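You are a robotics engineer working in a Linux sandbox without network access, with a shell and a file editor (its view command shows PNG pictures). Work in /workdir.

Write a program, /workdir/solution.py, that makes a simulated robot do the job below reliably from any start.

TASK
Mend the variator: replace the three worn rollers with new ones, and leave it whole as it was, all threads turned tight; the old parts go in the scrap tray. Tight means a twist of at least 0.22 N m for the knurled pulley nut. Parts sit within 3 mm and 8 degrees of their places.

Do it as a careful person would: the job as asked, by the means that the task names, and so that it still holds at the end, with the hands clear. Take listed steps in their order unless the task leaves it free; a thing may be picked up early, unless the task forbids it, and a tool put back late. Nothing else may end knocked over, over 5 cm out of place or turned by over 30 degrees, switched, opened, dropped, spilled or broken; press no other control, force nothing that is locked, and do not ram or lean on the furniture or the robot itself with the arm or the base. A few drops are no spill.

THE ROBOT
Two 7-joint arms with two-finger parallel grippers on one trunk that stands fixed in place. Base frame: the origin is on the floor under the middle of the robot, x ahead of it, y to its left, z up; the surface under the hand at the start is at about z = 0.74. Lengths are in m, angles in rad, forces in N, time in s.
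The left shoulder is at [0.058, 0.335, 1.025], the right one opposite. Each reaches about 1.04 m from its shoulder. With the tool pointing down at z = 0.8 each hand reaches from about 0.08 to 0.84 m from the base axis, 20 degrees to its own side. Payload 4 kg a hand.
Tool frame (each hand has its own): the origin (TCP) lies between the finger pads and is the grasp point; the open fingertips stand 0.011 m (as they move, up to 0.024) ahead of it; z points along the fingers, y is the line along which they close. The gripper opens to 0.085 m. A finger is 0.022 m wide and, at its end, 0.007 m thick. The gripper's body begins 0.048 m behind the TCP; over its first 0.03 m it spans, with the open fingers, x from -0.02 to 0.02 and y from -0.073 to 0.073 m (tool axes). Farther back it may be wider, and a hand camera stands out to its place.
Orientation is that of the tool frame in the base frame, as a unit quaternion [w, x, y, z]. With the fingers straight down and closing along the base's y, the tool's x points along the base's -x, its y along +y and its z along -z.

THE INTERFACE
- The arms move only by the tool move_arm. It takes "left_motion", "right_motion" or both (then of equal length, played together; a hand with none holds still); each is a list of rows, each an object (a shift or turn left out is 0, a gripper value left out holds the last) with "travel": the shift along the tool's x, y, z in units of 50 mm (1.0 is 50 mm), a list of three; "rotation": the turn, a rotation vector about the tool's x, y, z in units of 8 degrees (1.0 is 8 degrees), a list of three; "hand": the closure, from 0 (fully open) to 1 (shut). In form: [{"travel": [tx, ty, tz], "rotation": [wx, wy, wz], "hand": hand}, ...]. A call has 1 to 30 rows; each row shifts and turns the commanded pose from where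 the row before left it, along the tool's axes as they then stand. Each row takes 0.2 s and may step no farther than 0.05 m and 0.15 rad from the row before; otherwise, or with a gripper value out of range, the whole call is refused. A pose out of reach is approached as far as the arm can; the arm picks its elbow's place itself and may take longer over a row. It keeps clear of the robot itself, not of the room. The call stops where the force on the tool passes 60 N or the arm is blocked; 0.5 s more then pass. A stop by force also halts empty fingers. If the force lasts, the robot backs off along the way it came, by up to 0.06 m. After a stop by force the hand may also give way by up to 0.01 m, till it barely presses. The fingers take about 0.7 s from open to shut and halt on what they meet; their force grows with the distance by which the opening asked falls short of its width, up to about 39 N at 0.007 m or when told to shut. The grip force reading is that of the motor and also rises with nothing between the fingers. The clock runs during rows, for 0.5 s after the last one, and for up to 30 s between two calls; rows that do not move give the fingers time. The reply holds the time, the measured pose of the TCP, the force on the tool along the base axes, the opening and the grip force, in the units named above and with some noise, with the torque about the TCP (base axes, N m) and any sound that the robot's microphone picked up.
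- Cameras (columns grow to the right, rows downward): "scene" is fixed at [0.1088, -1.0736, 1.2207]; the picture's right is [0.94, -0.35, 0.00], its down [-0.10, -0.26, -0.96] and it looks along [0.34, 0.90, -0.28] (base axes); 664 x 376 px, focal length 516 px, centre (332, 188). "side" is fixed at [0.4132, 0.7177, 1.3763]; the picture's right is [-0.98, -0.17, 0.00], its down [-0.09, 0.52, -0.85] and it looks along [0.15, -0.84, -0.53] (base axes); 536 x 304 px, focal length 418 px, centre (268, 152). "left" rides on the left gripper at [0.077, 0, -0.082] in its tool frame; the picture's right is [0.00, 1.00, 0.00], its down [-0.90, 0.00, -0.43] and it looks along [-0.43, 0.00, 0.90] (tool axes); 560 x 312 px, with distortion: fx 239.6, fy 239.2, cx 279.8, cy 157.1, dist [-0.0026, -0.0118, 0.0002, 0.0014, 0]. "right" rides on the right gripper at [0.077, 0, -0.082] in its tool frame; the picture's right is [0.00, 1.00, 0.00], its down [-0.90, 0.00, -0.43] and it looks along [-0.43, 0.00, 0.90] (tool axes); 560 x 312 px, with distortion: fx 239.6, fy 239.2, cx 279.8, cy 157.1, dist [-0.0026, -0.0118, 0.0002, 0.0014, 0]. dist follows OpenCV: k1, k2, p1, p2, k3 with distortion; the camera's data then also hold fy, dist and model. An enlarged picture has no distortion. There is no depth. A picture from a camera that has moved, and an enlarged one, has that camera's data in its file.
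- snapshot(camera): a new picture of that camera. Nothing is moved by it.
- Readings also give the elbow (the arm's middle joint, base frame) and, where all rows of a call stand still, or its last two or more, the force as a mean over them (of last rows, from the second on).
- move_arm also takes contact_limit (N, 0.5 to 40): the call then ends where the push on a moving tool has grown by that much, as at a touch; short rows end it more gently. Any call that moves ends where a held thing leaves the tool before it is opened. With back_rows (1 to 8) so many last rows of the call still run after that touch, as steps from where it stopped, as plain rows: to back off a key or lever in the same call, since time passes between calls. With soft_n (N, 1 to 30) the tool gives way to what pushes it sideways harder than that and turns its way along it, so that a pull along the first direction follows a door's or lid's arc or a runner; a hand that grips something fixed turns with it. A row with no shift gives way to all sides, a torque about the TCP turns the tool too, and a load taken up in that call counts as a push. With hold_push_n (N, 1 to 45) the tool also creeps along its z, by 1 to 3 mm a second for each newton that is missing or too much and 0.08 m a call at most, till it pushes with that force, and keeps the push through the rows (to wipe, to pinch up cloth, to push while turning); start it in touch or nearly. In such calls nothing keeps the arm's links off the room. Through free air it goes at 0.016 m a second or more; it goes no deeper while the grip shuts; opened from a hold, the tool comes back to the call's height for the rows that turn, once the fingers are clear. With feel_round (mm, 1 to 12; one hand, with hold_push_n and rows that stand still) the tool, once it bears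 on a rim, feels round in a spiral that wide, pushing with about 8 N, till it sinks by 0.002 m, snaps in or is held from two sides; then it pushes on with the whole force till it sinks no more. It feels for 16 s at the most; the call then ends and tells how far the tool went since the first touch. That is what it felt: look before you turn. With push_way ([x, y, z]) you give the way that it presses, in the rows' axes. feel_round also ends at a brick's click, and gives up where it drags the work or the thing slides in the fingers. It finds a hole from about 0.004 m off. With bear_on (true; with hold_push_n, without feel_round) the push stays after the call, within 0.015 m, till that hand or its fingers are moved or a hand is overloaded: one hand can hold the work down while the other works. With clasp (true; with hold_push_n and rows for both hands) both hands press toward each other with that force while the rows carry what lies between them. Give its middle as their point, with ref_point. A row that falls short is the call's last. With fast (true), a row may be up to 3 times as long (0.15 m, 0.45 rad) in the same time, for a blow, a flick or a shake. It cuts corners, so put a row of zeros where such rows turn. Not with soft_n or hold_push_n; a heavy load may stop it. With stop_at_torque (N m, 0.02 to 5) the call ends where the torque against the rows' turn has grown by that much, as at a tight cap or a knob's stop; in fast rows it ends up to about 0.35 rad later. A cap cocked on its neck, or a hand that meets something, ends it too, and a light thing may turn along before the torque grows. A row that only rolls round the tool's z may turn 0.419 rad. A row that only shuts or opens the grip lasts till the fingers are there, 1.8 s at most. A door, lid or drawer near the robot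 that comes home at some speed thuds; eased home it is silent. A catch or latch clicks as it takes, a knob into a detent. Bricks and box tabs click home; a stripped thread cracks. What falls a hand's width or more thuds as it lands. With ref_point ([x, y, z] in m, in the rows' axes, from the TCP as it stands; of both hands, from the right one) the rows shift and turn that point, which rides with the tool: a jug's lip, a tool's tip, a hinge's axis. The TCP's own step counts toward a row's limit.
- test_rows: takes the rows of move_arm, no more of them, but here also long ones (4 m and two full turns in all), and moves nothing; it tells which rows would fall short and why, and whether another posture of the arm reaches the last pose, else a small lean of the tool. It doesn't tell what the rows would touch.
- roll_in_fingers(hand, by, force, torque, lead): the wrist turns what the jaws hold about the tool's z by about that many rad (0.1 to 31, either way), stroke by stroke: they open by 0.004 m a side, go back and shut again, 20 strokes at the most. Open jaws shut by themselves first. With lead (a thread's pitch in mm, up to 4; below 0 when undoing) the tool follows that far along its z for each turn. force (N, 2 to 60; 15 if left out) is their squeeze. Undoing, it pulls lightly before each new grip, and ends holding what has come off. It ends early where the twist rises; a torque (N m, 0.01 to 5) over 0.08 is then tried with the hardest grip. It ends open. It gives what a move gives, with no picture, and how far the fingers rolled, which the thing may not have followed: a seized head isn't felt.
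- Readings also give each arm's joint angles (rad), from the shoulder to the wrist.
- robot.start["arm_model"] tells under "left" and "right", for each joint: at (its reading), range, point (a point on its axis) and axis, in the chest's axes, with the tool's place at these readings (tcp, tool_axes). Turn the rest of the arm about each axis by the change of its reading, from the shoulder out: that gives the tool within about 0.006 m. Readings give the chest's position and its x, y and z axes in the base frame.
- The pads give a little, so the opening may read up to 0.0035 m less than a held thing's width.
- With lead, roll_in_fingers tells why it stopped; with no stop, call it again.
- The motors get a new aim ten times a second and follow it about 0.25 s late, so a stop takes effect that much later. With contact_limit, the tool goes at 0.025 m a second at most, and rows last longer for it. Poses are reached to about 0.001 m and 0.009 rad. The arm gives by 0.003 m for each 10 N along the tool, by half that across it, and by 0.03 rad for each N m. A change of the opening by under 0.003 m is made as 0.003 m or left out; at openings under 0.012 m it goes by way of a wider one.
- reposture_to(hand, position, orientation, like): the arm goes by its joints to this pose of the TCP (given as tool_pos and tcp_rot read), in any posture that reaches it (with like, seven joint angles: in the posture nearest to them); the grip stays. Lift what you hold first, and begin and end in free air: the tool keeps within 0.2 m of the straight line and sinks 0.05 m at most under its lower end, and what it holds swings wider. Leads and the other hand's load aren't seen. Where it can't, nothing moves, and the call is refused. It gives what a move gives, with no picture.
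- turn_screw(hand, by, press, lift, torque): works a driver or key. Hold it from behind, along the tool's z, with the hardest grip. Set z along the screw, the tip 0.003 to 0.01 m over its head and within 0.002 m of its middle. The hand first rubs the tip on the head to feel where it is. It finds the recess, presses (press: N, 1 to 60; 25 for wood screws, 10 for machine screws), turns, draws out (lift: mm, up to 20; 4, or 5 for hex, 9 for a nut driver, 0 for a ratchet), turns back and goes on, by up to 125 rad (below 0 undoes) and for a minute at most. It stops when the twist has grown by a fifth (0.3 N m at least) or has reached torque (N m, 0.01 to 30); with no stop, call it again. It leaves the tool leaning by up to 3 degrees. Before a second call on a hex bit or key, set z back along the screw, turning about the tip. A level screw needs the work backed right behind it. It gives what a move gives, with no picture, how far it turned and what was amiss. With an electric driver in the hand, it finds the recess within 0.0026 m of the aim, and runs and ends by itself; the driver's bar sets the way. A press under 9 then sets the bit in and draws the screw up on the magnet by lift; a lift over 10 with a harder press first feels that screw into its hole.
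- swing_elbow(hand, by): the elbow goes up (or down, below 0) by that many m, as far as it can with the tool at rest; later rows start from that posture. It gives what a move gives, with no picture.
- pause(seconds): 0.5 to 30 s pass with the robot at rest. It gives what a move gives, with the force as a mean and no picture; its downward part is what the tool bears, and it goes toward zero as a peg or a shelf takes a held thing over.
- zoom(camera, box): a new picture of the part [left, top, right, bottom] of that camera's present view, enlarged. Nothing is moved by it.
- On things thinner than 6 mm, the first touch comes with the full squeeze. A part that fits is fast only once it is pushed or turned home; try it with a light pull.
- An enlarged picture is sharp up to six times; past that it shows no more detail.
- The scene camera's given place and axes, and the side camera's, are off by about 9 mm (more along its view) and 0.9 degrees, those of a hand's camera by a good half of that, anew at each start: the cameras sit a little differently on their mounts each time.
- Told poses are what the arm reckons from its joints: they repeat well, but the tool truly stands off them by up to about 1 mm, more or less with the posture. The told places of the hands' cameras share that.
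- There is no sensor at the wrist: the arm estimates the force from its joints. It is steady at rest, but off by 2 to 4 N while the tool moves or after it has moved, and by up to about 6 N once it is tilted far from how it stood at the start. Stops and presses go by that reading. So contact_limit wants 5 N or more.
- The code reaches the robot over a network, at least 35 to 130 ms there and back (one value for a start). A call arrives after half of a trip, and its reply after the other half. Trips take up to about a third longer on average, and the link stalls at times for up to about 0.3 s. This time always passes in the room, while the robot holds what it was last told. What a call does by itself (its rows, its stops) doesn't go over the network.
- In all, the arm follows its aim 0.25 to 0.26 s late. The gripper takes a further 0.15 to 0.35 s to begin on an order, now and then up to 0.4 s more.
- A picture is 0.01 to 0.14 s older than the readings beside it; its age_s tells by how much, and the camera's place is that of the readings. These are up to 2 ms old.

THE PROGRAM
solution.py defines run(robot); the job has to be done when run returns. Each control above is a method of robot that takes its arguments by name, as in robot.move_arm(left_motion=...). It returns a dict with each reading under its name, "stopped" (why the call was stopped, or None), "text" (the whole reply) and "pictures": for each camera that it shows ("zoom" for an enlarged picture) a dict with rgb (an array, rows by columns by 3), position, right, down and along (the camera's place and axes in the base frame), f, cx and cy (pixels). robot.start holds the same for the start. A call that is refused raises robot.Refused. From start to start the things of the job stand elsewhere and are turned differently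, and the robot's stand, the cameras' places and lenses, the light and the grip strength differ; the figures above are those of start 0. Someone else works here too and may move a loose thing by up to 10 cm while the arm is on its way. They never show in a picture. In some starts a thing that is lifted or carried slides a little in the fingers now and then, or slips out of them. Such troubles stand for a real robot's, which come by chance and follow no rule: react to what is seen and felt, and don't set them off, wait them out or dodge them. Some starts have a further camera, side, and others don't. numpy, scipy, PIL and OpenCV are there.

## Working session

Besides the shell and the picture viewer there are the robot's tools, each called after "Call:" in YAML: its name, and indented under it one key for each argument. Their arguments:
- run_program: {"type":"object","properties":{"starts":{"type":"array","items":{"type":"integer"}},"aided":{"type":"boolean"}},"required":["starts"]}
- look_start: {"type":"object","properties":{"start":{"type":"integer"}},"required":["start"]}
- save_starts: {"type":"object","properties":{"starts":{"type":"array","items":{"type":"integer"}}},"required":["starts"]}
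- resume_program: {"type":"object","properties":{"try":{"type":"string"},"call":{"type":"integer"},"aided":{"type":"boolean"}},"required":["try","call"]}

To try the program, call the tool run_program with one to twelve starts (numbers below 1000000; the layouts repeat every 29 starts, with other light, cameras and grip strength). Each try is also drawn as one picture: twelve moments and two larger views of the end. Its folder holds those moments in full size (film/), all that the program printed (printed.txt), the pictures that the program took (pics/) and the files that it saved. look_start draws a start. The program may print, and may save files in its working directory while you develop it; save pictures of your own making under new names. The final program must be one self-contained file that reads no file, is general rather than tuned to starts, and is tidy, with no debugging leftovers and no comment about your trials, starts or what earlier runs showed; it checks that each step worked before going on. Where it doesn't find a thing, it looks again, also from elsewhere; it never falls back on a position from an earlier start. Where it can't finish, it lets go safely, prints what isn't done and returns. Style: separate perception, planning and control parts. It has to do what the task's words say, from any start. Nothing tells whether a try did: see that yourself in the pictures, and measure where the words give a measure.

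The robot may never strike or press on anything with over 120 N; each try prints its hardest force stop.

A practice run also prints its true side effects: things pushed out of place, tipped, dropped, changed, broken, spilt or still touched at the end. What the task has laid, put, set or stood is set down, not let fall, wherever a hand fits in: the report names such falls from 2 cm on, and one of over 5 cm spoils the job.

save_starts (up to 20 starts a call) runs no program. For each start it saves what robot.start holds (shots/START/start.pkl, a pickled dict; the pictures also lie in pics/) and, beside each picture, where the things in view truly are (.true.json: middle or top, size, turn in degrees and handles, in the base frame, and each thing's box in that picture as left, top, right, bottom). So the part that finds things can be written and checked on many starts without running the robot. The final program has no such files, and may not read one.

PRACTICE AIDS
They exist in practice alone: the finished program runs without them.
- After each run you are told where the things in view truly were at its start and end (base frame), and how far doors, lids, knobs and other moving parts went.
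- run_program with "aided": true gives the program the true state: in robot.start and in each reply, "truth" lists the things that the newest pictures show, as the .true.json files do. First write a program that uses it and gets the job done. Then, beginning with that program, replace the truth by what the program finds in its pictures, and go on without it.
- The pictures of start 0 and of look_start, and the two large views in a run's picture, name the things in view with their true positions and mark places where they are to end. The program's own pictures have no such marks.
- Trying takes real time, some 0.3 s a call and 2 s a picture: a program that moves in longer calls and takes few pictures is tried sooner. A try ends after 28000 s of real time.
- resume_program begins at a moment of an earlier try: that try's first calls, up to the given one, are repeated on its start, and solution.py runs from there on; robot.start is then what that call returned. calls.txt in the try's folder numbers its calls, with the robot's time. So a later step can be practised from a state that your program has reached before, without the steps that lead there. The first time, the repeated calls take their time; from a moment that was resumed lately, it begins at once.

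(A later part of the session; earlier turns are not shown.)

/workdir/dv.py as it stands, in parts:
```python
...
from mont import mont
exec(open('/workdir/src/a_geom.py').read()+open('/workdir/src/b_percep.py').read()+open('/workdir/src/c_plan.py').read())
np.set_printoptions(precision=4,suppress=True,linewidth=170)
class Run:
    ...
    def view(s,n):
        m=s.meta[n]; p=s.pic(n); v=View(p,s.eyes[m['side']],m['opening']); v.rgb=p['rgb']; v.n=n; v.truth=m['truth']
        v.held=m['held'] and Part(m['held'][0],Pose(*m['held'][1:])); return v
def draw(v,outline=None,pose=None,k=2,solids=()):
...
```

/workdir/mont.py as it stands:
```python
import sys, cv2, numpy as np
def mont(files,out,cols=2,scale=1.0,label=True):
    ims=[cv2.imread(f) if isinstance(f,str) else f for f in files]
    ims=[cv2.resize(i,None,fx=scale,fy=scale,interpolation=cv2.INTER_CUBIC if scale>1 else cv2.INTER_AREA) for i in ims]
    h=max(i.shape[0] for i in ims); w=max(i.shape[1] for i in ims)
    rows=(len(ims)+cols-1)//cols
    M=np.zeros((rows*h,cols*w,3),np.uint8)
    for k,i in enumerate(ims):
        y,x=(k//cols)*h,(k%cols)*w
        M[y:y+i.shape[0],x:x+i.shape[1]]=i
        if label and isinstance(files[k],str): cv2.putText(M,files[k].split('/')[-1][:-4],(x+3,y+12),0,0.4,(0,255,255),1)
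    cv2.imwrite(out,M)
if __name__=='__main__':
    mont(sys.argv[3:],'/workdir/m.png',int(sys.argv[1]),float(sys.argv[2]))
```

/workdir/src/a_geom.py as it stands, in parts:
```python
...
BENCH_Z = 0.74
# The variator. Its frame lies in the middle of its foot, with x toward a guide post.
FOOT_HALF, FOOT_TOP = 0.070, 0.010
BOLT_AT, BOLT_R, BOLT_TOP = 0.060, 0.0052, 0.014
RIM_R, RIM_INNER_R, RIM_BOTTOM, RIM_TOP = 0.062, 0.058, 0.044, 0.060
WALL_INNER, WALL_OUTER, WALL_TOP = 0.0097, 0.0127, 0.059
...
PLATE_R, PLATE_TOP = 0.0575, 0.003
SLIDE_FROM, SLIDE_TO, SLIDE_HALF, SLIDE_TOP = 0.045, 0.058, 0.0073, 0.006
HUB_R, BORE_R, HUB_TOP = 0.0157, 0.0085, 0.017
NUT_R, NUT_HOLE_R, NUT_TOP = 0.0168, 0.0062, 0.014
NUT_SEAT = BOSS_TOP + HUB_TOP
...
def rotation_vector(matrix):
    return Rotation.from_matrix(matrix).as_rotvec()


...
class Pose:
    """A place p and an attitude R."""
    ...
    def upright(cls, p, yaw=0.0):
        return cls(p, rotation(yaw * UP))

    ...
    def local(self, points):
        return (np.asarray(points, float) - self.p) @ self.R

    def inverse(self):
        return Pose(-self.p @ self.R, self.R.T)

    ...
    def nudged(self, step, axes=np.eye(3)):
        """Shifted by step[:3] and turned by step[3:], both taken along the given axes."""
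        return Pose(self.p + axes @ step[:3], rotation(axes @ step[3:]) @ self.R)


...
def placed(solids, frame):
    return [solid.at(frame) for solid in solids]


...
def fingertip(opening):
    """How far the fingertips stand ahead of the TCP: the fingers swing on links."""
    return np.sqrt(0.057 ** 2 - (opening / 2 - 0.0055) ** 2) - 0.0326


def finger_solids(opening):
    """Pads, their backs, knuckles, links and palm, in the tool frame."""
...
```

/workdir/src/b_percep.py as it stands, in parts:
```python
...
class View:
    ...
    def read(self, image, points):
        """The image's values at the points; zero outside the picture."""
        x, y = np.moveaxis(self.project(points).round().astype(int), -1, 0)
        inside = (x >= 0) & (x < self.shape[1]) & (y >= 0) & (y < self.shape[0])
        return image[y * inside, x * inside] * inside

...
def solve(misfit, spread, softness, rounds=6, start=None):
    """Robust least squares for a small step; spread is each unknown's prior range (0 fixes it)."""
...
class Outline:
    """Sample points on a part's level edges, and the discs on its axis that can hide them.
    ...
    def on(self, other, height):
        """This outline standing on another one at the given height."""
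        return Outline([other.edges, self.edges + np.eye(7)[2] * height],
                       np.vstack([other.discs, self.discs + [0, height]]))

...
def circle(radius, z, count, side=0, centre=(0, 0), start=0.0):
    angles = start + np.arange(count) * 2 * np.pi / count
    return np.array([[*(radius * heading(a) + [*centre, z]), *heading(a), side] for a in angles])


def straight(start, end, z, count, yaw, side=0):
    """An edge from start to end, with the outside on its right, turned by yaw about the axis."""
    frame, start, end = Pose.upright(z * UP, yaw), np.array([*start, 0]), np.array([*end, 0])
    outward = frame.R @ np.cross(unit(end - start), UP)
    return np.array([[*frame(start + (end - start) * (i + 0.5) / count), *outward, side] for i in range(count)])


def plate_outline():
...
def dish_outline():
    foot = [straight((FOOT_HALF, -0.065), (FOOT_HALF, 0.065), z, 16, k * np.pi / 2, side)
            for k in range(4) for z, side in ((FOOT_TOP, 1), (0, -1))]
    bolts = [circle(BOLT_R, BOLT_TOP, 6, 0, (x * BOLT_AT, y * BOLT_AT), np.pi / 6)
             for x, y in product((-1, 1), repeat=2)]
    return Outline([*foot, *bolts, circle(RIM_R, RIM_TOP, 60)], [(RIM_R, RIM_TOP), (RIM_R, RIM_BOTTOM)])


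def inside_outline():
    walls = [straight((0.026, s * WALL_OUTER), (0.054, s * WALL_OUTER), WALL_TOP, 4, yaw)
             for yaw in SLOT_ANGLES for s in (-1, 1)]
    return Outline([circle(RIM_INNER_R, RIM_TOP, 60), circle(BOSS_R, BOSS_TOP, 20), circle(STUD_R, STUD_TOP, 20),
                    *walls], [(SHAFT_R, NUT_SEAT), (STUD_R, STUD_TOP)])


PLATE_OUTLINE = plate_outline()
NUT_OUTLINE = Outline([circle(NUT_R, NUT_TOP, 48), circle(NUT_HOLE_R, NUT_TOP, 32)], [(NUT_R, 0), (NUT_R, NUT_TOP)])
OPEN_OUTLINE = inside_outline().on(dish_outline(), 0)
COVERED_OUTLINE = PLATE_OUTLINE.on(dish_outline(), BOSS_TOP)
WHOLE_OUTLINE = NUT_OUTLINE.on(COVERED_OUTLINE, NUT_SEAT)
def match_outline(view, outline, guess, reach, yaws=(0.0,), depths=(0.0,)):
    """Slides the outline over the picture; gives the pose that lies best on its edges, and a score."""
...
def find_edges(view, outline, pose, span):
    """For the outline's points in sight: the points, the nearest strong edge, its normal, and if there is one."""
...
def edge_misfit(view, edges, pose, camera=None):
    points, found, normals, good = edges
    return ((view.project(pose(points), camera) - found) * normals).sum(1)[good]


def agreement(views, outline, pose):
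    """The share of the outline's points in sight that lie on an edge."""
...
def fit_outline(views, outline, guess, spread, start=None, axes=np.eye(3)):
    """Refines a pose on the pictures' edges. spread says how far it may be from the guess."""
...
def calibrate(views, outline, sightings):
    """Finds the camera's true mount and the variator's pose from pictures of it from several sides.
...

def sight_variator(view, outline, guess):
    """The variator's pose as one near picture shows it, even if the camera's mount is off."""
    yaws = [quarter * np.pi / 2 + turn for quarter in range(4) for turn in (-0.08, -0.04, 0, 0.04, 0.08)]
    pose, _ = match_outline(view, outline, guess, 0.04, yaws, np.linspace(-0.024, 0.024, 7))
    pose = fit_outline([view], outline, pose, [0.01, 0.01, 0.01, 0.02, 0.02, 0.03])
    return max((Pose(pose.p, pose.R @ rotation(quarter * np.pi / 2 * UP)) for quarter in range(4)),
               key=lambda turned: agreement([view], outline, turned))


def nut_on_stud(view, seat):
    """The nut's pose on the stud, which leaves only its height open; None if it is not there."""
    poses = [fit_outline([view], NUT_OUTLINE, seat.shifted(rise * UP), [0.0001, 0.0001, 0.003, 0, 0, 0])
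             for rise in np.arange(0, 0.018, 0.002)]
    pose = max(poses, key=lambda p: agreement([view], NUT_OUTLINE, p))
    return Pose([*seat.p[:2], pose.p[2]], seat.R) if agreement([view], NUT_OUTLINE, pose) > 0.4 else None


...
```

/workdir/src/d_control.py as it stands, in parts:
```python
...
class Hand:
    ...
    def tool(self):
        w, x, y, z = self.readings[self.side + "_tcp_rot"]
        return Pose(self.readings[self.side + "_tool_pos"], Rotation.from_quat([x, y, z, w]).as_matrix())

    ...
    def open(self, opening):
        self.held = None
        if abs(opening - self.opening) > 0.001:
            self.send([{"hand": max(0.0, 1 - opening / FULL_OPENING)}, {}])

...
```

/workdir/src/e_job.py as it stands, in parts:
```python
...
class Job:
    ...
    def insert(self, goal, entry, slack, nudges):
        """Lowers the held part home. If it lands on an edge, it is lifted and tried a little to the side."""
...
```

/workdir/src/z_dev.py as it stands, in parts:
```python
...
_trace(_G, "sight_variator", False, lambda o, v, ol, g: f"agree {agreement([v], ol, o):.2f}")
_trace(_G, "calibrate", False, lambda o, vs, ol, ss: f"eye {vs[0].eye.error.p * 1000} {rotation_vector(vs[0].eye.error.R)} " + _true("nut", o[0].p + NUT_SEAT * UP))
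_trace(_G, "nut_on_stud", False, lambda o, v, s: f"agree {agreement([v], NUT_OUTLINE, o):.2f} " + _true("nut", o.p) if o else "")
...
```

View /workdir/m.png

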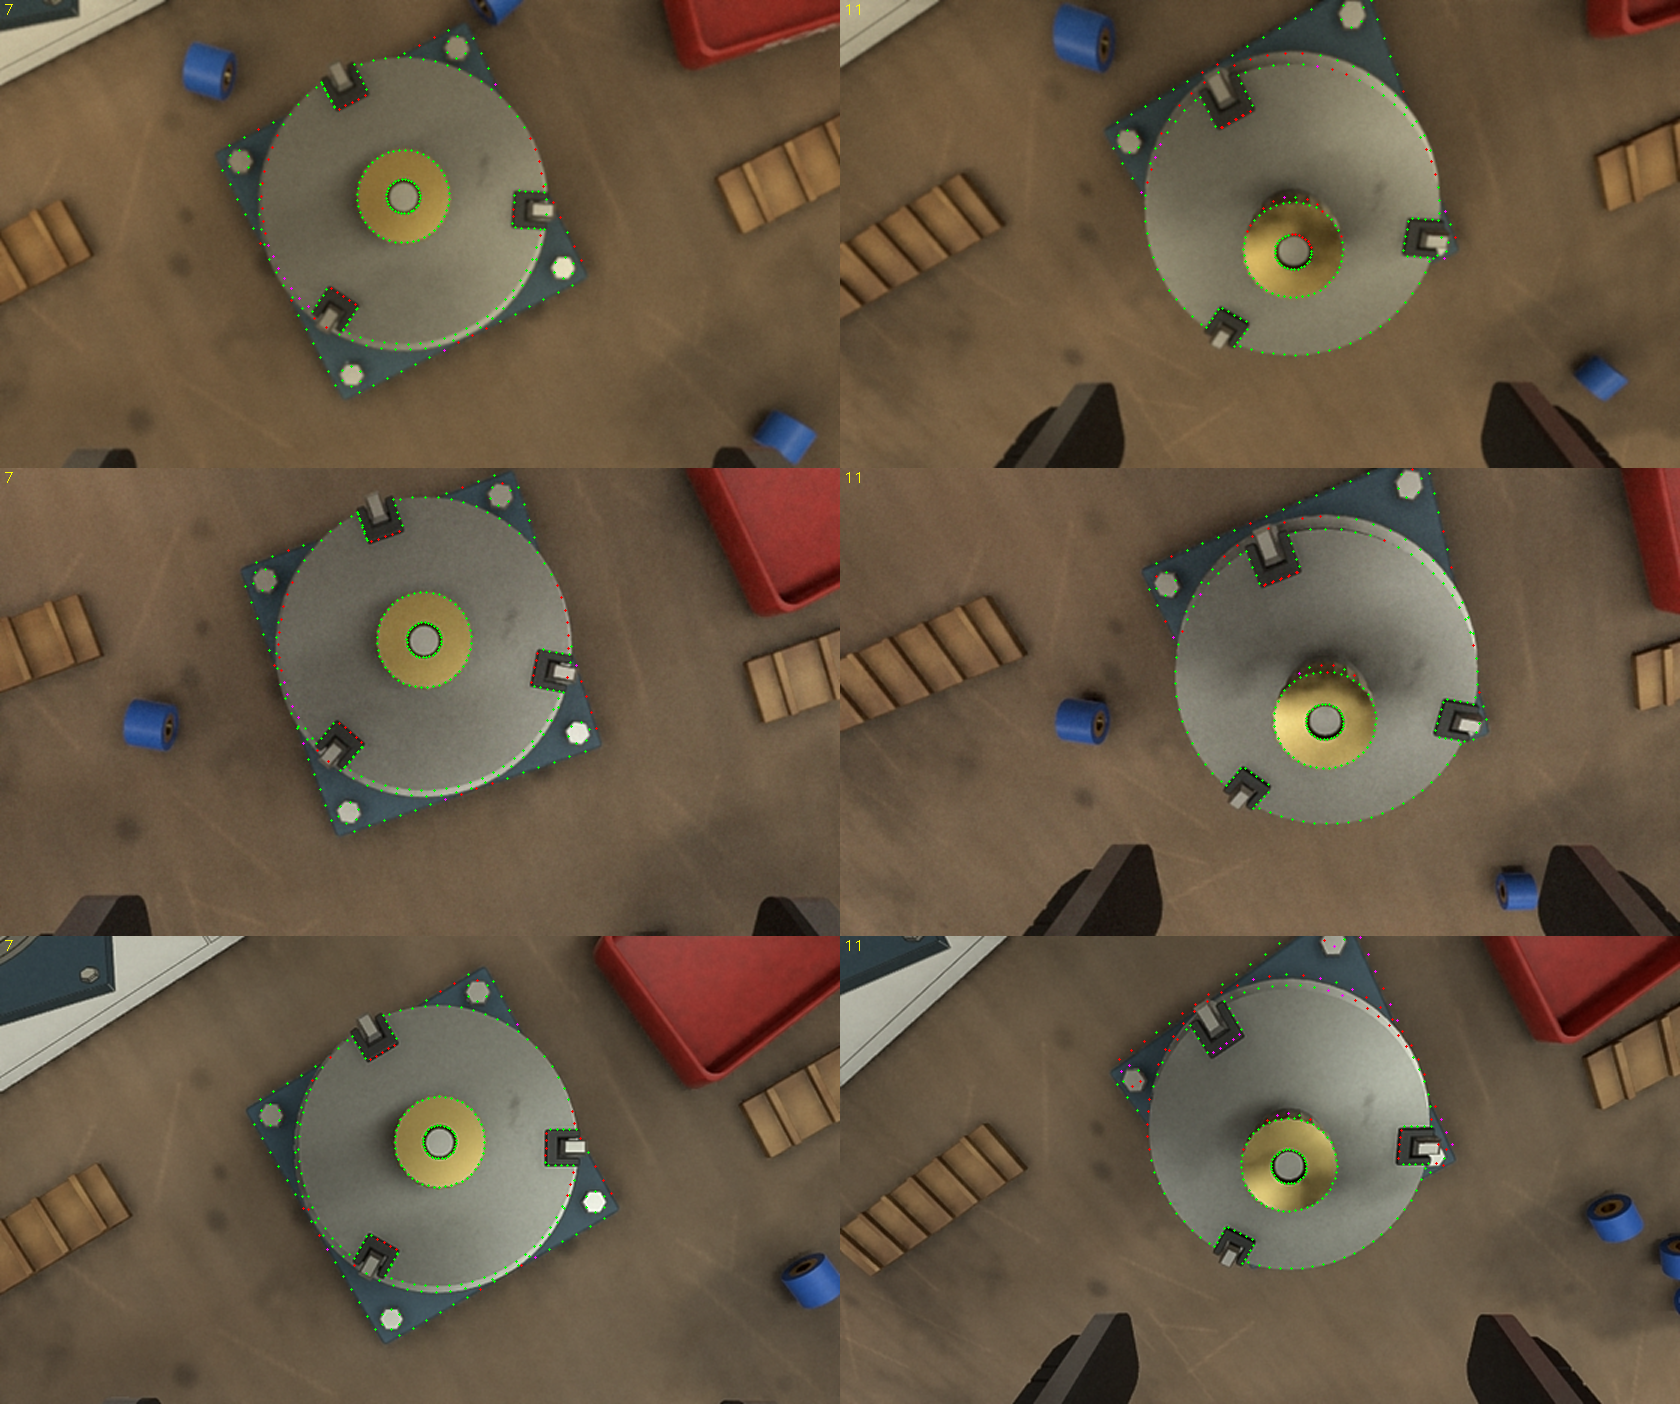

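```bash
cd /workdir && python3 - <<'E'
import re
p='src/b_percep.py'; s=open(p).read()
old=s[s.index('def sight_variator'):s.index('def nut_on_stud')]
new='''def sight_variator(view, outline, guess):
    """The variator's pose as one near picture shows it, even if the camera's mount is off."""
    quarters = np.arange(4) * np.pi / 2
    rough, _ = match_outline(view, outline, guess, 0.045, np.add.outer(quarters, np.linspace(-0.08, 0.08, 5)).flat,
                             np.linspace(-0.024, 0.024, 5))
    poses = []
    for depth in np.linspace(-0.024, 0.024, 7):
        pose, _ = match_outline(view, outline, rough, 0.012, np.add.outer(quarters, (-0.03, 0, 0.03)).flat, [depth])
        poses.append(fit_outline([view], outline, pose, [0.01, 0.01, 0.01, 0.015, 0.015, 0.03]))
    return max(poses, key=lambda pose: agreement([view], outline, pose))


'''
s=s.replace(old,new); open(p,'w').write(s)
E
cat > /tmp/a.py <<'E'
import sys,time; sys.path.insert(0,'/workdir')
from dv import *
import glob
rng=np.random.default_rng(0)
for d in sorted(glob.glob('/workdir/runs/01[12]_*')):
    r=Run(d.split('/')[-1])
    ns=[n for n in sorted(r.meta) if n>2][:5]
    vs=[r.view(n) for n in ns]; eye=vs[0].eye; old=eye.error; eye.error=Pose(); eye.calibrated=False
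    vs=[r.view(n) for n in ns]
    tr=[t for v in vs for t in v.truth.get('knurled pulley nut',[])][0]['centre']
    t0=time.time(); ss=[]
    for v in vs:
        g=Pose.upright([*(np.array(tr[:2])+rng.uniform(-.018,.018,2)),BENCH_Z],rng.uniform(-.08,.08)+np.pi/2*rng.integers(4))
        ss.append(sight_variator(v,WHOLE_OUTLINE,g))
    ag=[round(agreement([v],WHOLE_OUTLINE,p),2) for v,p in zip(vs,ss)]
    pose,share=calibrate(vs,WHOLE_OUTLINE,ss)
    print(d[-11:],np.array(ag),round(share,2),np.round((pose.p-[*tr[:2],.74])*1000,1),round(np.degrees(pose.yaw),2),np.round(eye.error.p*1000,1),np.round(rotation_vector(eye.error.R),3),round(time.time()-t0,1))
E
python3 /tmp/a.py
```

```text
/011_start0 [0.83 0.85 0.88 0.82 0.84] 0.81 [ 0.5  0.2 -0.8] 0.1 [  6.6   5.2 -13. ] [ 0.007 -0.003  0.016] 4.2
011_start11 [0.85 0.89 0.87 0.85 0.82] 0.75 [-0.7  1.4  1. ] 0.34 [  1.    4.7 -14.6] [ 0.001  0.002 -0.015] 4.1
/012_start1 [0.82 0.88 0.87 0.86 0.86] 0.8 [-1.4 -0.3 -0.4] -0.24 [-3.3  0.4 -8. ] [-0.002 -0.009  0.005] 4.4
012_start12 [0.84 0.89 0.88 0.88 0.84] 0.82 [-0.9  0.9 -1.2] -0.11 [-3.5  2.6  4.4] [ 0.007 -0.003 -0.002] 4.7
012_start14 [0.82 0.85] 0.82 [ 1.3 -0.3 -0. ] -0.03 [ 4.  -0.5 -2.9] [ 0.001  0.005 -0.001] 1.8
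012_start17 [0.77 0.85 0.9  0.86 0.88] 0.77 [-0.1 -1.4  0.3] -0.04 [1.7 0.2 0.8] [-0.003 -0.007  0.003] 4.7
012_start19 [0.79 0.78 0.85 0.86 0.87] 0.74 [ 1.1  0.3 -0.4] -0.23 [-1.1  0.3 -7.5] [-0.001 -0.002 -0.003] 4.6
/012_start2 [0.8  0.84 0.85 0.83 0.86] 0.8 [ 0.1 -1.2 -1.4] -0.32 [ 1.5 -0.7 -0.5] [ 0.003 -0.01   0.012] 4.5
012_start22 [0.83 0.84 0.88 0.81 0.88] 0.8 [ 0.3 -0.9 -0.7] -0.1 [3.8 1.5 4.8] [0.002 0.003 0.007] 4.3
012_start23 [0.87 0.9  0.89 0.78 0.87] 0.77 [-1.7 -0.1 -1.4] 0.16 [-1.   5.3 -2.3] [0.004 0.001 0.001] 4.4
012_start27 [0.76 0.82 0.85 0.82 0.83] 0.77 [ 0.3 -0.3 -0.2] -0.11 [ 1.9 -3.2  2.3] [ 0.006 -0.004  0.002] 4.6
012_start28 [0.75 0.83 0.85 0.86 0.82] 0.75 [-0.2  0.7  0.6] 0.12 [-4.1  5.7 12.5] [-0.    -0.01  -0.001] 4.4
/012_start6 [0.8  0.85 0.83 0.84 0.84] 0.82 [ 1.1 -0.2 -0.2] 0.28 [  1.6   3.2 -11.7] [ 0.005 -0.002 -0.   ] 4.3
/012_start9 [0.75 0.84 0.86 0.8  0.87] 0.78 [ 0.9 -0.7 -0.2] 0.15 [-4.   5.5  9. ] [-0.002  0.01  -0.001] 4.3
```

```bash
cd /workdir && cat > ba.py <<'E'
import sys,time; sys.path.insert(0,'/workdir')
import dv
from dv import *
import glob
from scipy.optimize import least_squares
from scipy.sparse import lil_matrix
G=dv.__dict__
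def build():
    P=dv.plate_outline(); N=Outline([circle(G['NUT_R'],G['NUT_TOP'],48),circle(G['NUT_HOLE_R'],G['NUT_TOP'],32)],[(G['NUT_R'],0),(G['NUT_R'],G['NUT_TOP'])])
    D=dv.dish_outline(); C=P.on(D,G['BOSS_TOP']); return dict(whole=N.on(C,G['NUT_SEAT']),open=dv.inside_outline().on(D,0),covered=C,plate=P,nut=N)
names='FOOT_HALF FOOT_TOP BOLT_AT BOLT_R BOLT_TOP RIM_R RIM_TOP PLATE_R PLATE_TOP SLIDE_FROM SLIDE_TO SLIDE_HALF SLIDE_TOP HUB_R NUT_R NUT_HOLE_R NUT_TOP'.split()
d0=np.array([G[n] for n in names])
def setd(d):
    for n,x in zip(names,d): G[n]=x
items=[]
for d in sorted(glob.glob('/workdir/runs/01[12]_*')):
    r=Run(d.split('/')[-1])
    if '14' in d[-3:]: continue
    ns=[n for n in sorted(r.meta) if n>2][:5]
    vs=[r.view(n) for n in ns]; eye=vs[0].eye; eye.error=Pose(); eye.calibrated=False
    vs=[r.view(n) for n in ns]
    tr=[t for v in vs for t in v.truth.get('knurled pulley nut',[])][0]['centre']
    ss=[sight_variator(v,WHOLE_OUTLINE,Pose.upright([*tr[:2],.74],0)) for v in vs]
    pose,share=calibrate(vs,WHOLE_OUTLINE,ss)
    for v in vs: items.append([v,fit_outline([v],WHOLE_OUTLINE,pose,[.001,.001,.001,.002,.002,.002]),pose])
d=d0.copy()
for it in range(4):
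    setd(d); O=build()['whole']
    J=[]
    for i in range(len(d)):
        dd=d.copy(); dd[i]+=1e-5; setd(dd); J.append((build()['whole'].edges[:,:3]-O.edges[:,:3])/1e-5)
    J=np.array(J); setd(d)
    H=np.zeros((len(d),len(d))); g=np.zeros(len(d)); tot=[]
    for item in items:
        v,pose,p0=item
        pose=item[1]=fit_outline([v],O,p0,[.0007,.0007,.0007,.002,.002,.002],start=pose)
        e=find_edges(v,O,pose,3); idx=np.argmin(np.linalg.norm(e[0][:,None]-O.edges[None,:,:3],axis=2),1)
        r0=edge_misfit(v,e,pose)
        Jd=np.stack([(edge_misfit(v,(e[0]+1e-5*J[i][idx],*e[1:]),pose)-r0)/1e-5 for i in range(len(d))],1)
        Jp=np.stack([(edge_misfit(v,e,pose.nudged(1e-5*np.eye(6)[i]))-r0)/1e-5 for i in range(6)],1)
        w=1/(0.8**2+r0**2)
        pr=np.diag(np.array([.0005,.0005,.0005,.001,.001,.001])**-2.)*5
        base=np.r_[pose.p-p0.p,rotation_vector(pose.R@p0.R.T)]
        Hpp=(Jp.T*w)@Jp+pr; Hdp=(Jd.T*w)@Jp; gp=(Jp.T*w)@r0+pr@base
        H+=(Jd.T*w)@Jd-Hdp@np.linalg.solve(Hpp,Hdp.T); g+=(Jd.T*w)@r0-Hdp@np.linalg.solve(Hpp,gp); tot.append(agreement([v],O,pose))
    prior=np.array([1e-5 if n in('NUT_TOP',) else .001 for n in names])**-2.
    d=d-np.linalg.solve(H+np.diag(prior),g+prior*(d-d0))
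    print(it,np.mean(tot))
for n,a,b,s in zip(names,d0,d,np.sqrt(np.diag(np.linalg.inv(H+np.diag(prior))))): print(n,round(a*1000,2),round(b*1000,2),round(s*1000,2))
E
python3 ba.py
```

```text
0 0.8388068066737858
1 0.8997410306551891
2 0.9062386814460435
3 0.9131485050927458
FOOT_HALF 70.0 69.91 0.03
FOOT_TOP 10.0 8.34 0.18
BOLT_AT 60.0 59.55 0.03
BOLT_R 5.2 5.11 0.02
BOLT_TOP 14.0 14.3 0.13
RIM_R 62.0 62.38 0.02
RIM_TOP 60.0 59.39 0.1
PLATE_R 57.5 57.5 0.02
PLATE_TOP 3.0 2.98 0.05
SLIDE_FROM 45.0 44.35 0.02
SLIDE_TO 58.0 58.0 1.0
SLIDE_HALF 7.3 7.57 0.01
SLIDE_TOP 6.0 5.17 0.08
HUB_R 15.7 16.77 0.03
NUT_R 16.8 16.82 0.01
NUT_HOLE_R 6.2 6.35 0.01
NUT_TOP 14.0 14.01 0.01
```

```bash
cd /workdir && python3 - <<'E'
p='src/a_geom.py'; s=open(p).read()
s=s.replace("FOOT_HALF, FOOT_TOP = 0.070, 0.010","FOOT_HALF, FOOT_TOP = 0.070, 0.009")
s=s.replace("BOLT_AT, BOLT_R, BOLT_TOP = 0.060, 0.0052, 0.014","BOLT_AT, BOLT_R, BOLT_TOP = 0.0596, 0.0051, 0.014")
s=s.replace("RIM_R, RIM_INNER_R, RIM_BOTTOM, RIM_TOP = 0.062, 0.058, 0.044, 0.060","RIM_R, RIM_INNER_R, RIM_BOTTOM, RIM_TOP = 0.0623, 0.058, 0.044, 0.0597")
s=s.replace("SLIDE_FROM, SLIDE_TO, SLIDE_HALF, SLIDE_TOP = 0.045, 0.058, 0.0073, 0.006","SLIDE_FROM, SLIDE_TO, SLIDE_HALF, SLIDE_TOP = 0.0444, 0.058, 0.0076, 0.0053")
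s=s.replace("NUT_R, NUT_HOLE_R, NUT_TOP = 0.0168, 0.0062, 0.014","NUT_R, NUT_HOLE_R, NUT_TOP = 0.0168, 0.00635, 0.014")
open(p,'w').write(s)
p='src/b_percep.py'; s=open(p).read()
s=s.replace("NUT_OUTLINE = Outline([circle(NUT_R, NUT_TOP, 48), circle(NUT_HOLE_R, NUT_TOP, 32)], [(NUT_R, 0), (NUT_R, NUT_TOP)])",
"NUT_OUTLINE = Outline([circle(NUT_R, NUT_TOP, 48), circle(NUT_HOLE_R, NUT_TOP, 32)],\n                      [(NUT_R, 0.0005), (NUT_R, NUT_TOP)])")
open(p,'w').write(s)
E
grep -n "V[0-9]" runs/011_start11/log.txt | cut -c1-200 | sed -n 8,80p
```

```text
grep: runs/011_start11/log.txt: No such file or directory
```

```bash
cd /workdir && ls runs/011_start11; grep -n "V[0-9]" runs/011_start11/printed.txt | cut -c1-190 | sed -n 8,80p
```

```text
calls.txt
film
film.png
map.png
pics
printed.txt
solution.py
views.pkl
23:   23.7 #13       calibrate [V5, V7, V9, V11, V13] [P(0.7173,0.1111,0.7264|y-0.4 zaxis[-0.    -0.006  1.   ]), P(0.7126,0.1108,0.7249|y-0.6 zaxis[0.001 0.001 1.   ]), P(0.7109,0.1090,0.72
32:   33.6 #17         note <<run_path>.Scene object at 0x7fc67ed82f90> V17 -> None tray None leaflet [0.8927 0.1258 0.741 ]  (0.1s)
33:   33.6 #17       inspect -> V17 
37:   37.1 #19         note <<run_path>.Scene object at 0x7fc67ed82f90> V19 -> None tray P(0.7344,-0.1342,0.7410|y97.0 zaxis[0. 0. 1.]) leaflet [0.8927 0.1258 0.741 ] new[0.82  0.081] new[0.
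38:   37.1 #19       inspect -> V19 
42:   38.8 #21         note <<run_path>.Scene object at 0x7fc67ed82f90> V21 -> None tray P(0.7344,-0.1342,0.7410|y97.0 zaxis[0. 0. 1.]) leaflet [0.8927 0.1258 0.741 ] new[0.82  0.081] new[0.
43:   38.8 #21       inspect -> V21 
54:   42.7 #26       nut_on_stud V26 P(0.7090,0.1113,0.8320|y0.4 zaxis[0. 0. 1.]) -> P(0.7090,0.1113,0.8326|y0.4 zaxis[0. 0. 1.]) agree 0.80 TRUE err_mm [-1.   1.3  1.6] yaw -90.0 tilt 0 (0.
60:   44.8 #29       nut_on_stud V29 P(0.7090,0.1113,0.8320|y0.4 zaxis[0. 0. 1.]) -> P(0.7090,0.1113,0.8328|y0.4 zaxis[0. 0. 1.]) agree 0.91 TRUE err_mm [-1.   1.3  1.8] yaw -90.0 tilt 0 (0.
74:  135.4 #36       nut_on_stud V36 P(0.7090,0.1113,0.8320|y0.4 zaxis[0. 0. 1.]) -> P(0.7090,0.1113,0.8357|y0.4 zaxis[0. 0. 1.]) agree 0.96 TRUE err_mm [-1.   1.3  1.7] yaw 83.0 tilt 0 (0.1
89:  211.8 #44       nut_on_stud V44 P(0.7090,0.1113,0.8320|y0.4 zaxis[0. 0. 1.]) -> P(0.7090,0.1113,0.8383|y0.4 zaxis[0. 0. 1.]) agree 0.99 TRUE err_mm [-1.   1.3  2.3] yaw 73.0 tilt 0 (0.1
100:  279.1 #50     nut_on_stud V50 P(0.7090,0.1113,0.8320|y0.4 zaxis[0. 0. 1.]) -> P(0.7090,0.1113,0.8469|y0.4 zaxis[0. 0. 1.]) agree 0.52 TRUE err_mm [-1.   0.3  2.9] yaw 63.0 tilt 0 (0.1s
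107:  282.9 #53           note <<run_path>.Scene object at 0x7fc67ed82f90> V53 -> None tray P(0.7344,-0.1342,0.7410|y97.0 zaxis[0. 0. 1.]) leaflet [0.8927 0.1258 0.741 ] new[0.82  0.081] new
108:  282.9 #53         inspect -> V53 
110:  282.9 #54           locate_held nut:P(0.0009,0.0003,0.0246|y150.0 zaxis[-0.006  0.002 -1.   ]) V54 -> P(0.0007,0.0016,0.0245|y150.0 zaxis[-0.02   0.003 -1.   ]) TRUE err_mm [-0.5  1.2 
139:  315.8 #72           note <<run_path>.Scene object at 0x7fc67ed82f90> V72 -> None tray P(0.7344,-0.1342,0.7410|y97.0 zaxis[0. 0. 1.]) leaflet [0.8927 0.1258 0.741 ] new[0.82  0.081] new
140:  315.8 #72         inspect -> V72 
142:  315.8 #73           locate_held plate:P(-0.0002,-0.0008,0.0280|y-19.4 zaxis[ 0.004  0.001 -1.   ]) V73 -> P(0.0010,0.0013,0.0278|y-22.0 zaxis[-0.004 -0.001 -1.   ]) TRUE err_mm [-1.7  
157:  336.5 #82     two_views -> [V80, V82] 
158:  336.5 #82     slot_contents [V80, V82] P(0.7090,0.1113,0.7410|y0.4 zaxis[0. 0. 1.]) -> [None, sound roller, worn roller, sound roller, None, sound roller]  (0.0s)
180:  356.9 #93         note <<run_path>.Scene object at 0x7fc67ed82f90> V93 -> None tray P(0.7339,-0.1310,0.7410|y96.8 zaxis[0. 0. 1.]) leaflet [0.8927 0.1258 0.741 ] new[0.82  0.081] new[0
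181:  356.9 #93       inspect -> V93 
183:  356.9 #94         locate_held worn roller:P(-0.0022,-0.0007,0.0247|y75.2 zaxis[ 0.002  1.    -0.002]) V94 -> P(-0.0018,-0.0007,0.0252|y75.2 zaxis[ 0.002  1.    -0.002]) TRUE err_mm [-0
198:  370.6 #102        note <<run_path>.Scene object at 0x7fc67ed82f90> V102 -> None tray P(0.7339,-0.1310,0.7410|y96.8 zaxis[0. 0. 1.]) leaflet [0.8927 0.1258 0.741 ] new[0.82  0.081] new[
199:  370.6 #102      inspect -> V102 
205:  374.5 #106      two_views -> [V104, V106] 
206:  374.5 #106      locate new roller:P(0.4946,0.0285,0.7525|y0.0 zaxis[0. 0. 1.]) [V104, V106] 0.7410 -> P(0.4936,0.0344,0.7525|y115.3 zaxis[-0.428  0.904  0.   ]) TRUE err_mm [-0.4  1.4 
210:  378.0 #108      locate_again new roller:P(0.4936,0.0344,0.7525|y115.3 zaxis[-0.428  0.904  0.   ]) V108 -> P(0.4936,0.0347,0.7525|y115.4 zaxis[-0.429  0.903  0.   ]) TRUE err_mm [-0.4 
225:  390.3 #115      locate_held new roller:P(0.0023,-0.0001,0.0235|y-122.2 zaxis[ 0.005 -1.    -0.002]) V115 -> P(0.0017,-0.0001,0.0232|y-122.2 zaxis[ 0.005 -1.    -0.002]) TRUE err_mm [-2
```

```bash
cd /workdir && cat > /tmp/a.py <<'E'
import sys,time; sys.path.insert(0,'/workdir')
from dv import *
ims=[]
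for name in ('012_start1','012_start12','012_start23'):
    r=Run(name)
    for n in sorted(r.meta)[-3:]:
        v=r.view(n); o=r.meta[n]['opening']; print(o)
        v.rgb=(255*(v.rgb/255.)**0.6).astype(np.uint8)
        ims.append(draw(v,k=1.2,solids=placed(finger_solids(o)[1:3]+finger_solids(o)[7:9],v.tool)))
mont(ims,'m.png',3)
E
python3 /tmp/a.py
```

```text
0.0852
0.0452
0.0232
0.0852
0.0453
0.0231
0.0852
0.0452
0.0232
```

View /workdir/m.png

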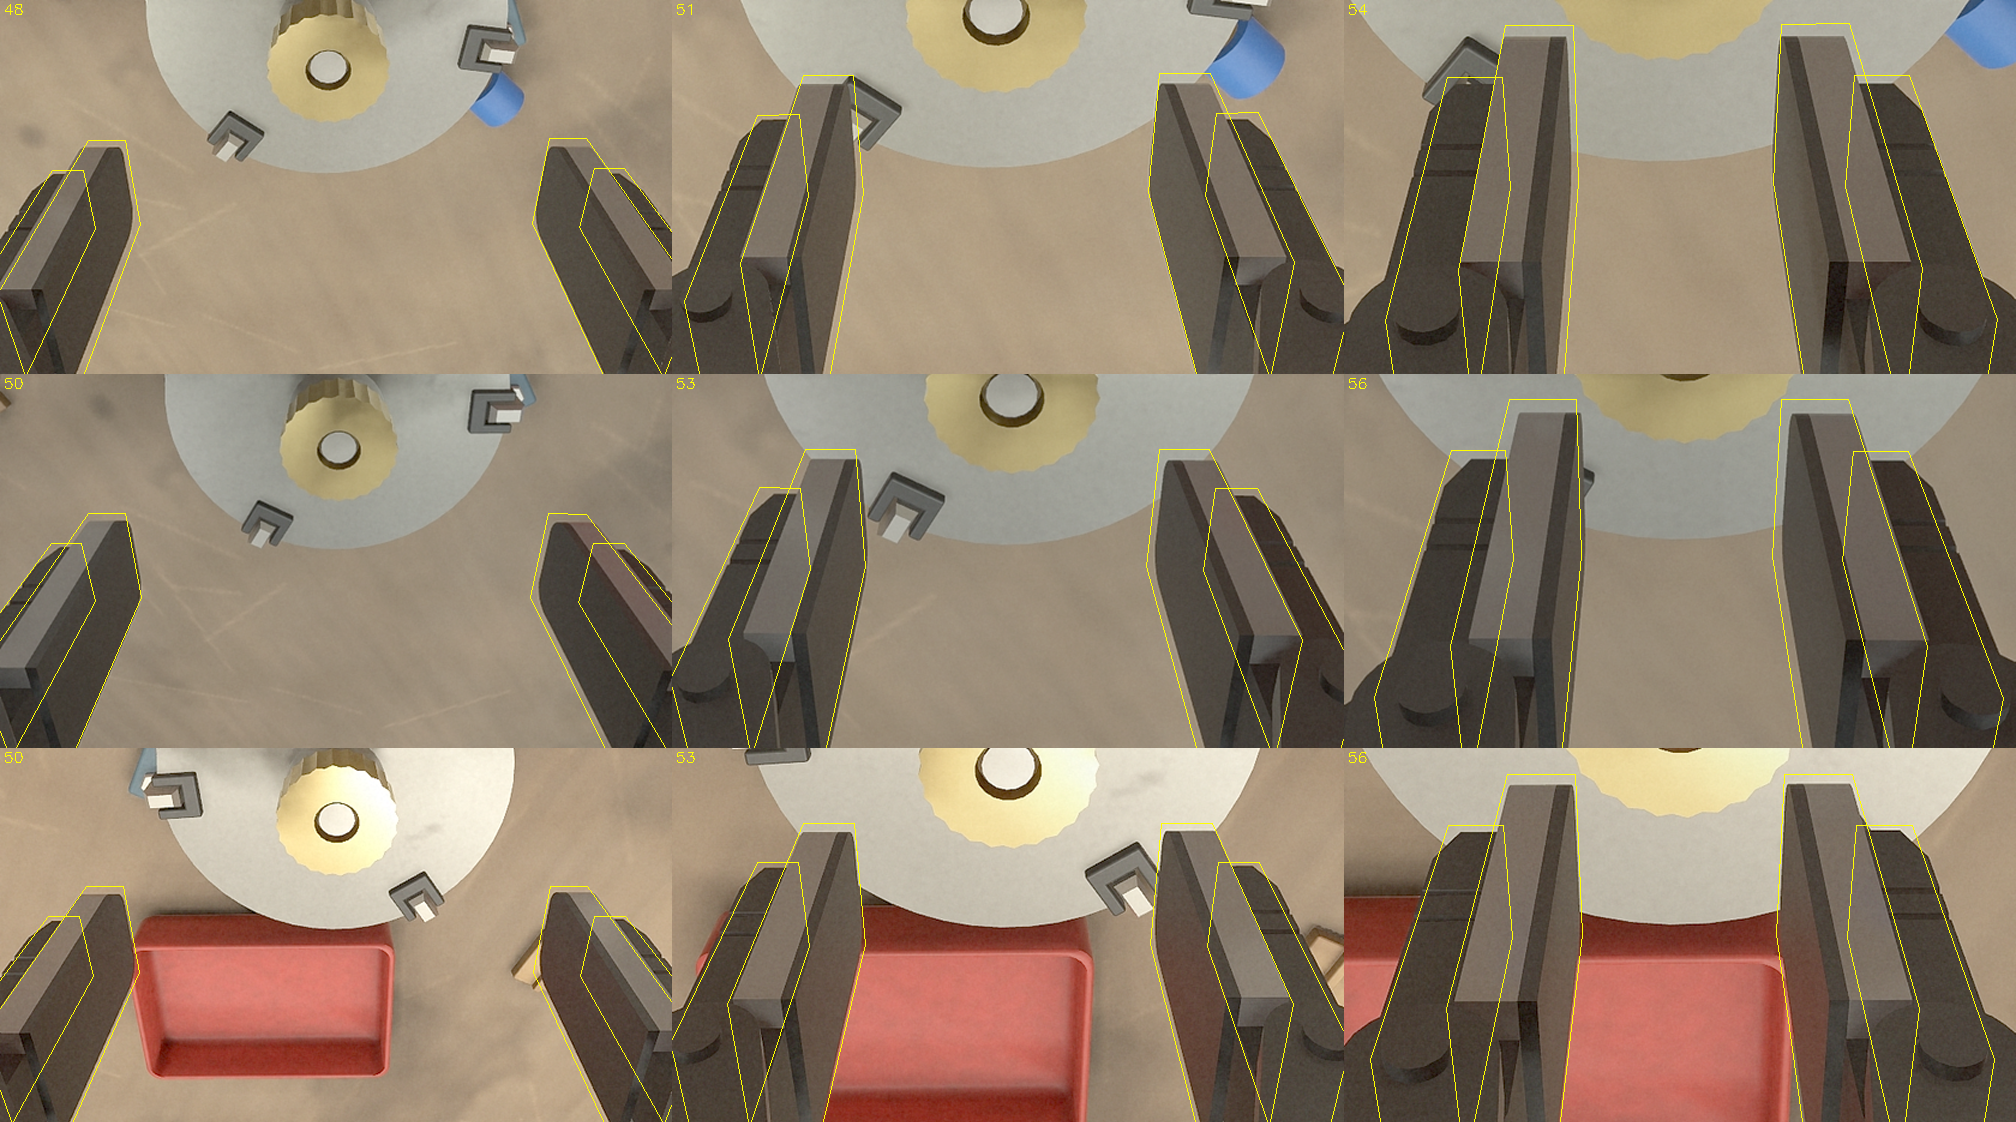

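```bash
cd /workdir && cat > ba2.py <<'E'
import sys,time; sys.path.insert(0,'/workdir')
from dv import *
import glob
def finger_outline(o,short=0.002,wide=0.0005):
    z=fingertip(o)-short; y=o/2+wide; E=[]
    for s in (-1,1):
        E+=[straight((0.011,s*(y+0.0015)),(0.011,s*(y+0.006)),z,6,0),straight((0.009,s*y),(-0.009,s*y),z,12,0)]
    return Outline(E,[])
if __name__=='__main__':
  ims=[]
  for d in sorted(glob.glob('/workdir/runs/012_*')):
    r=Run(d.split('/')[-1])
    if len(r.meta)<12: continue
    ns=[n for n in sorted(r.meta) if n>2][:5]
    vs=[r.view(n) for n in ns]; eye=vs[0].eye; eye.error=Pose(); eye.calibrated=False
    vs=[r.view(n) for n in ns]
    tr=[t for v in vs for t in v.truth.get('knurled pulley nut',[])][0]['centre']
    ss=[sight_variator(v,WHOLE_OUTLINE,Pose.upright([*tr[:2],.74],0)) for v in vs]
    pose,share=calibrate(vs,WHOLE_OUTLINE,ss)
    out=[]
    for n in sorted(r.meta)[-3:]:
        v=r.view(n); o=r.meta[n]['opening']; v.hand[:]=False; O=finger_outline(o)
        p=v.tool
        for _ in range(3): p=fit_outline([v],O,v.tool,[.003,.003,.003,0,0,0],start=p,axes=v.tool.R)
        out.append(np.round(v.tool.local(p.p)*1000,1)); out.append(round(agreement([v],O,p),2))
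        if len(ims)<6: v.rgb=(255*(v.rgb/255.)**0.6).astype(np.uint8); ims.append(draw(v,O,p,k=1.2))
    print(d[-7:],'z',round((pose.p[2]-.74)*1000,1),*out)
  mont(ims,'m.png',3)
E
python3 ba2.py
```

```text
_start1 z -0.4 [-1.8 -0.5  2. ] 0.94 [ 0.7  0.3 -1.7] 0.69 [ 0.3 -0.1 -1. ] 0.72
start12 z -1.0 [-2.2  0.9  2.4] 0.94 [ 0.1 -0.3 -1.2] 0.69 [ 0.1  0.1 -1.1] 0.75
start17 z 0.4 [ 0.3 -0.6  0.6] 0.67 [-1.4 -0.6  1.4] 0.78 [-1.  -0.  -1.7] 0.75
start19 z -0.3 [-3.9 -0.3  1.6] 0.94 [-1.2 -0.2  2.5] 0.69 [ 0.  -0.3  3.9] 0.58
_start2 z -1.3 [-1.1  0.7 -0.4] 0.56 [-1.   0.2 -0.8] 0.69 [-1.  -0.1 -1. ] 0.78
start22 z -0.6 [-0.2  0.8 -1.1] 0.64 [-0.1  0.1 -1.3] 0.72 [-0.4 -0.3 -0.8] 0.75
start23 z -1.3 [-1.6  0.   2. ] 0.92 [-1.9  0.   2.9] 1.0 [-3.1  0.   5. ] 1.0
start27 z -0.1 [1.5 0.3 2.3] 0.64 [-3.9  0.3  2.9] 1.0 [-0.5 -0.1 -0.1] 0.47
_start6 z -0.1 [ 1.5 -0.3  0.4] 0.42 [-1.  -0.  -1.6] 0.69 [ 0.4 -0.1 -4. ] 0.78
```

```bash
cd /workdir && python3 - <<'E'
s=open('ba2.py').read()
s=s.replace("""        p=v.tool
        for _ in range(3): p=fit_outline([v],O,v.tool,[.003,.003,.003,0,0,0],start=p,axes=v.tool.R)
""","""        c=Pose([0,0,fingertip(o)]); O2=O.on(Outline([np.zeros((0,7))],[]),-fingertip(o))
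        p,_=match_outline(v,O2,v.tool@c,0.004,depths=np.linspace(-.006,.006,13)); p=p@c.inverse()
        p=fit_outline([v],O,v.tool,[.003,.003,.003,0,0,0],start=p,axes=v.tool.R)
""")
open('ba2.py','w').write(s)
E
python3 ba2.py
```

```text
_start1 z -0.4 [-1.8 -0.5  2. ] 0.94 [-2.1 -0.5  2.7] 1.0 [-3.2 -0.5  4.6] 1.0
start12 z -1.0 [-2.2  0.9  2.4] 0.94 [-2.7  0.9  3.3] 1.0 [-3.2  0.9  4.3] 1.0
start17 z 0.4 [-2.8 -0.6  0.6] 0.94 [-3.  -0.6  1.4] 1.0 [-3.9 -0.6  2.7] 1.0
start19 z -0.3 [-3.9 -0.3  1.6] 0.94 [-4.5 -0.3  2.4] 1.0 [-5.2 -0.3  3.9] 1.0
_start2 z -1.3 [-3.4 -0.8  2.6] 0.92 [-3.9 -0.8  3.5] 0.97 [-4.9 -0.8  5.1] 1.0
start22 z -0.6 [-2.6 -1.   2.3] 0.94 [-2.8 -1.   2.9] 1.0 [-3.7 -1.1  4.3] 1.0
start23 z -1.3 [-1.6  0.   2. ] 0.92 [-1.9  0.   2.9] 1.0 [-3.1  0.   5. ] 1.0
start27 z -0.1 [-3.7  0.3  2.3] 0.94 [-3.9  0.3  2.9] 1.0 [-4.6  0.3  4. ] 1.0
_start6 z -0.1 [-3.5 -1.1  2.2] 0.94 [-3.9 -1.1  3.2] 1.0 [-5.  -1.1  5. ] 1.0
```

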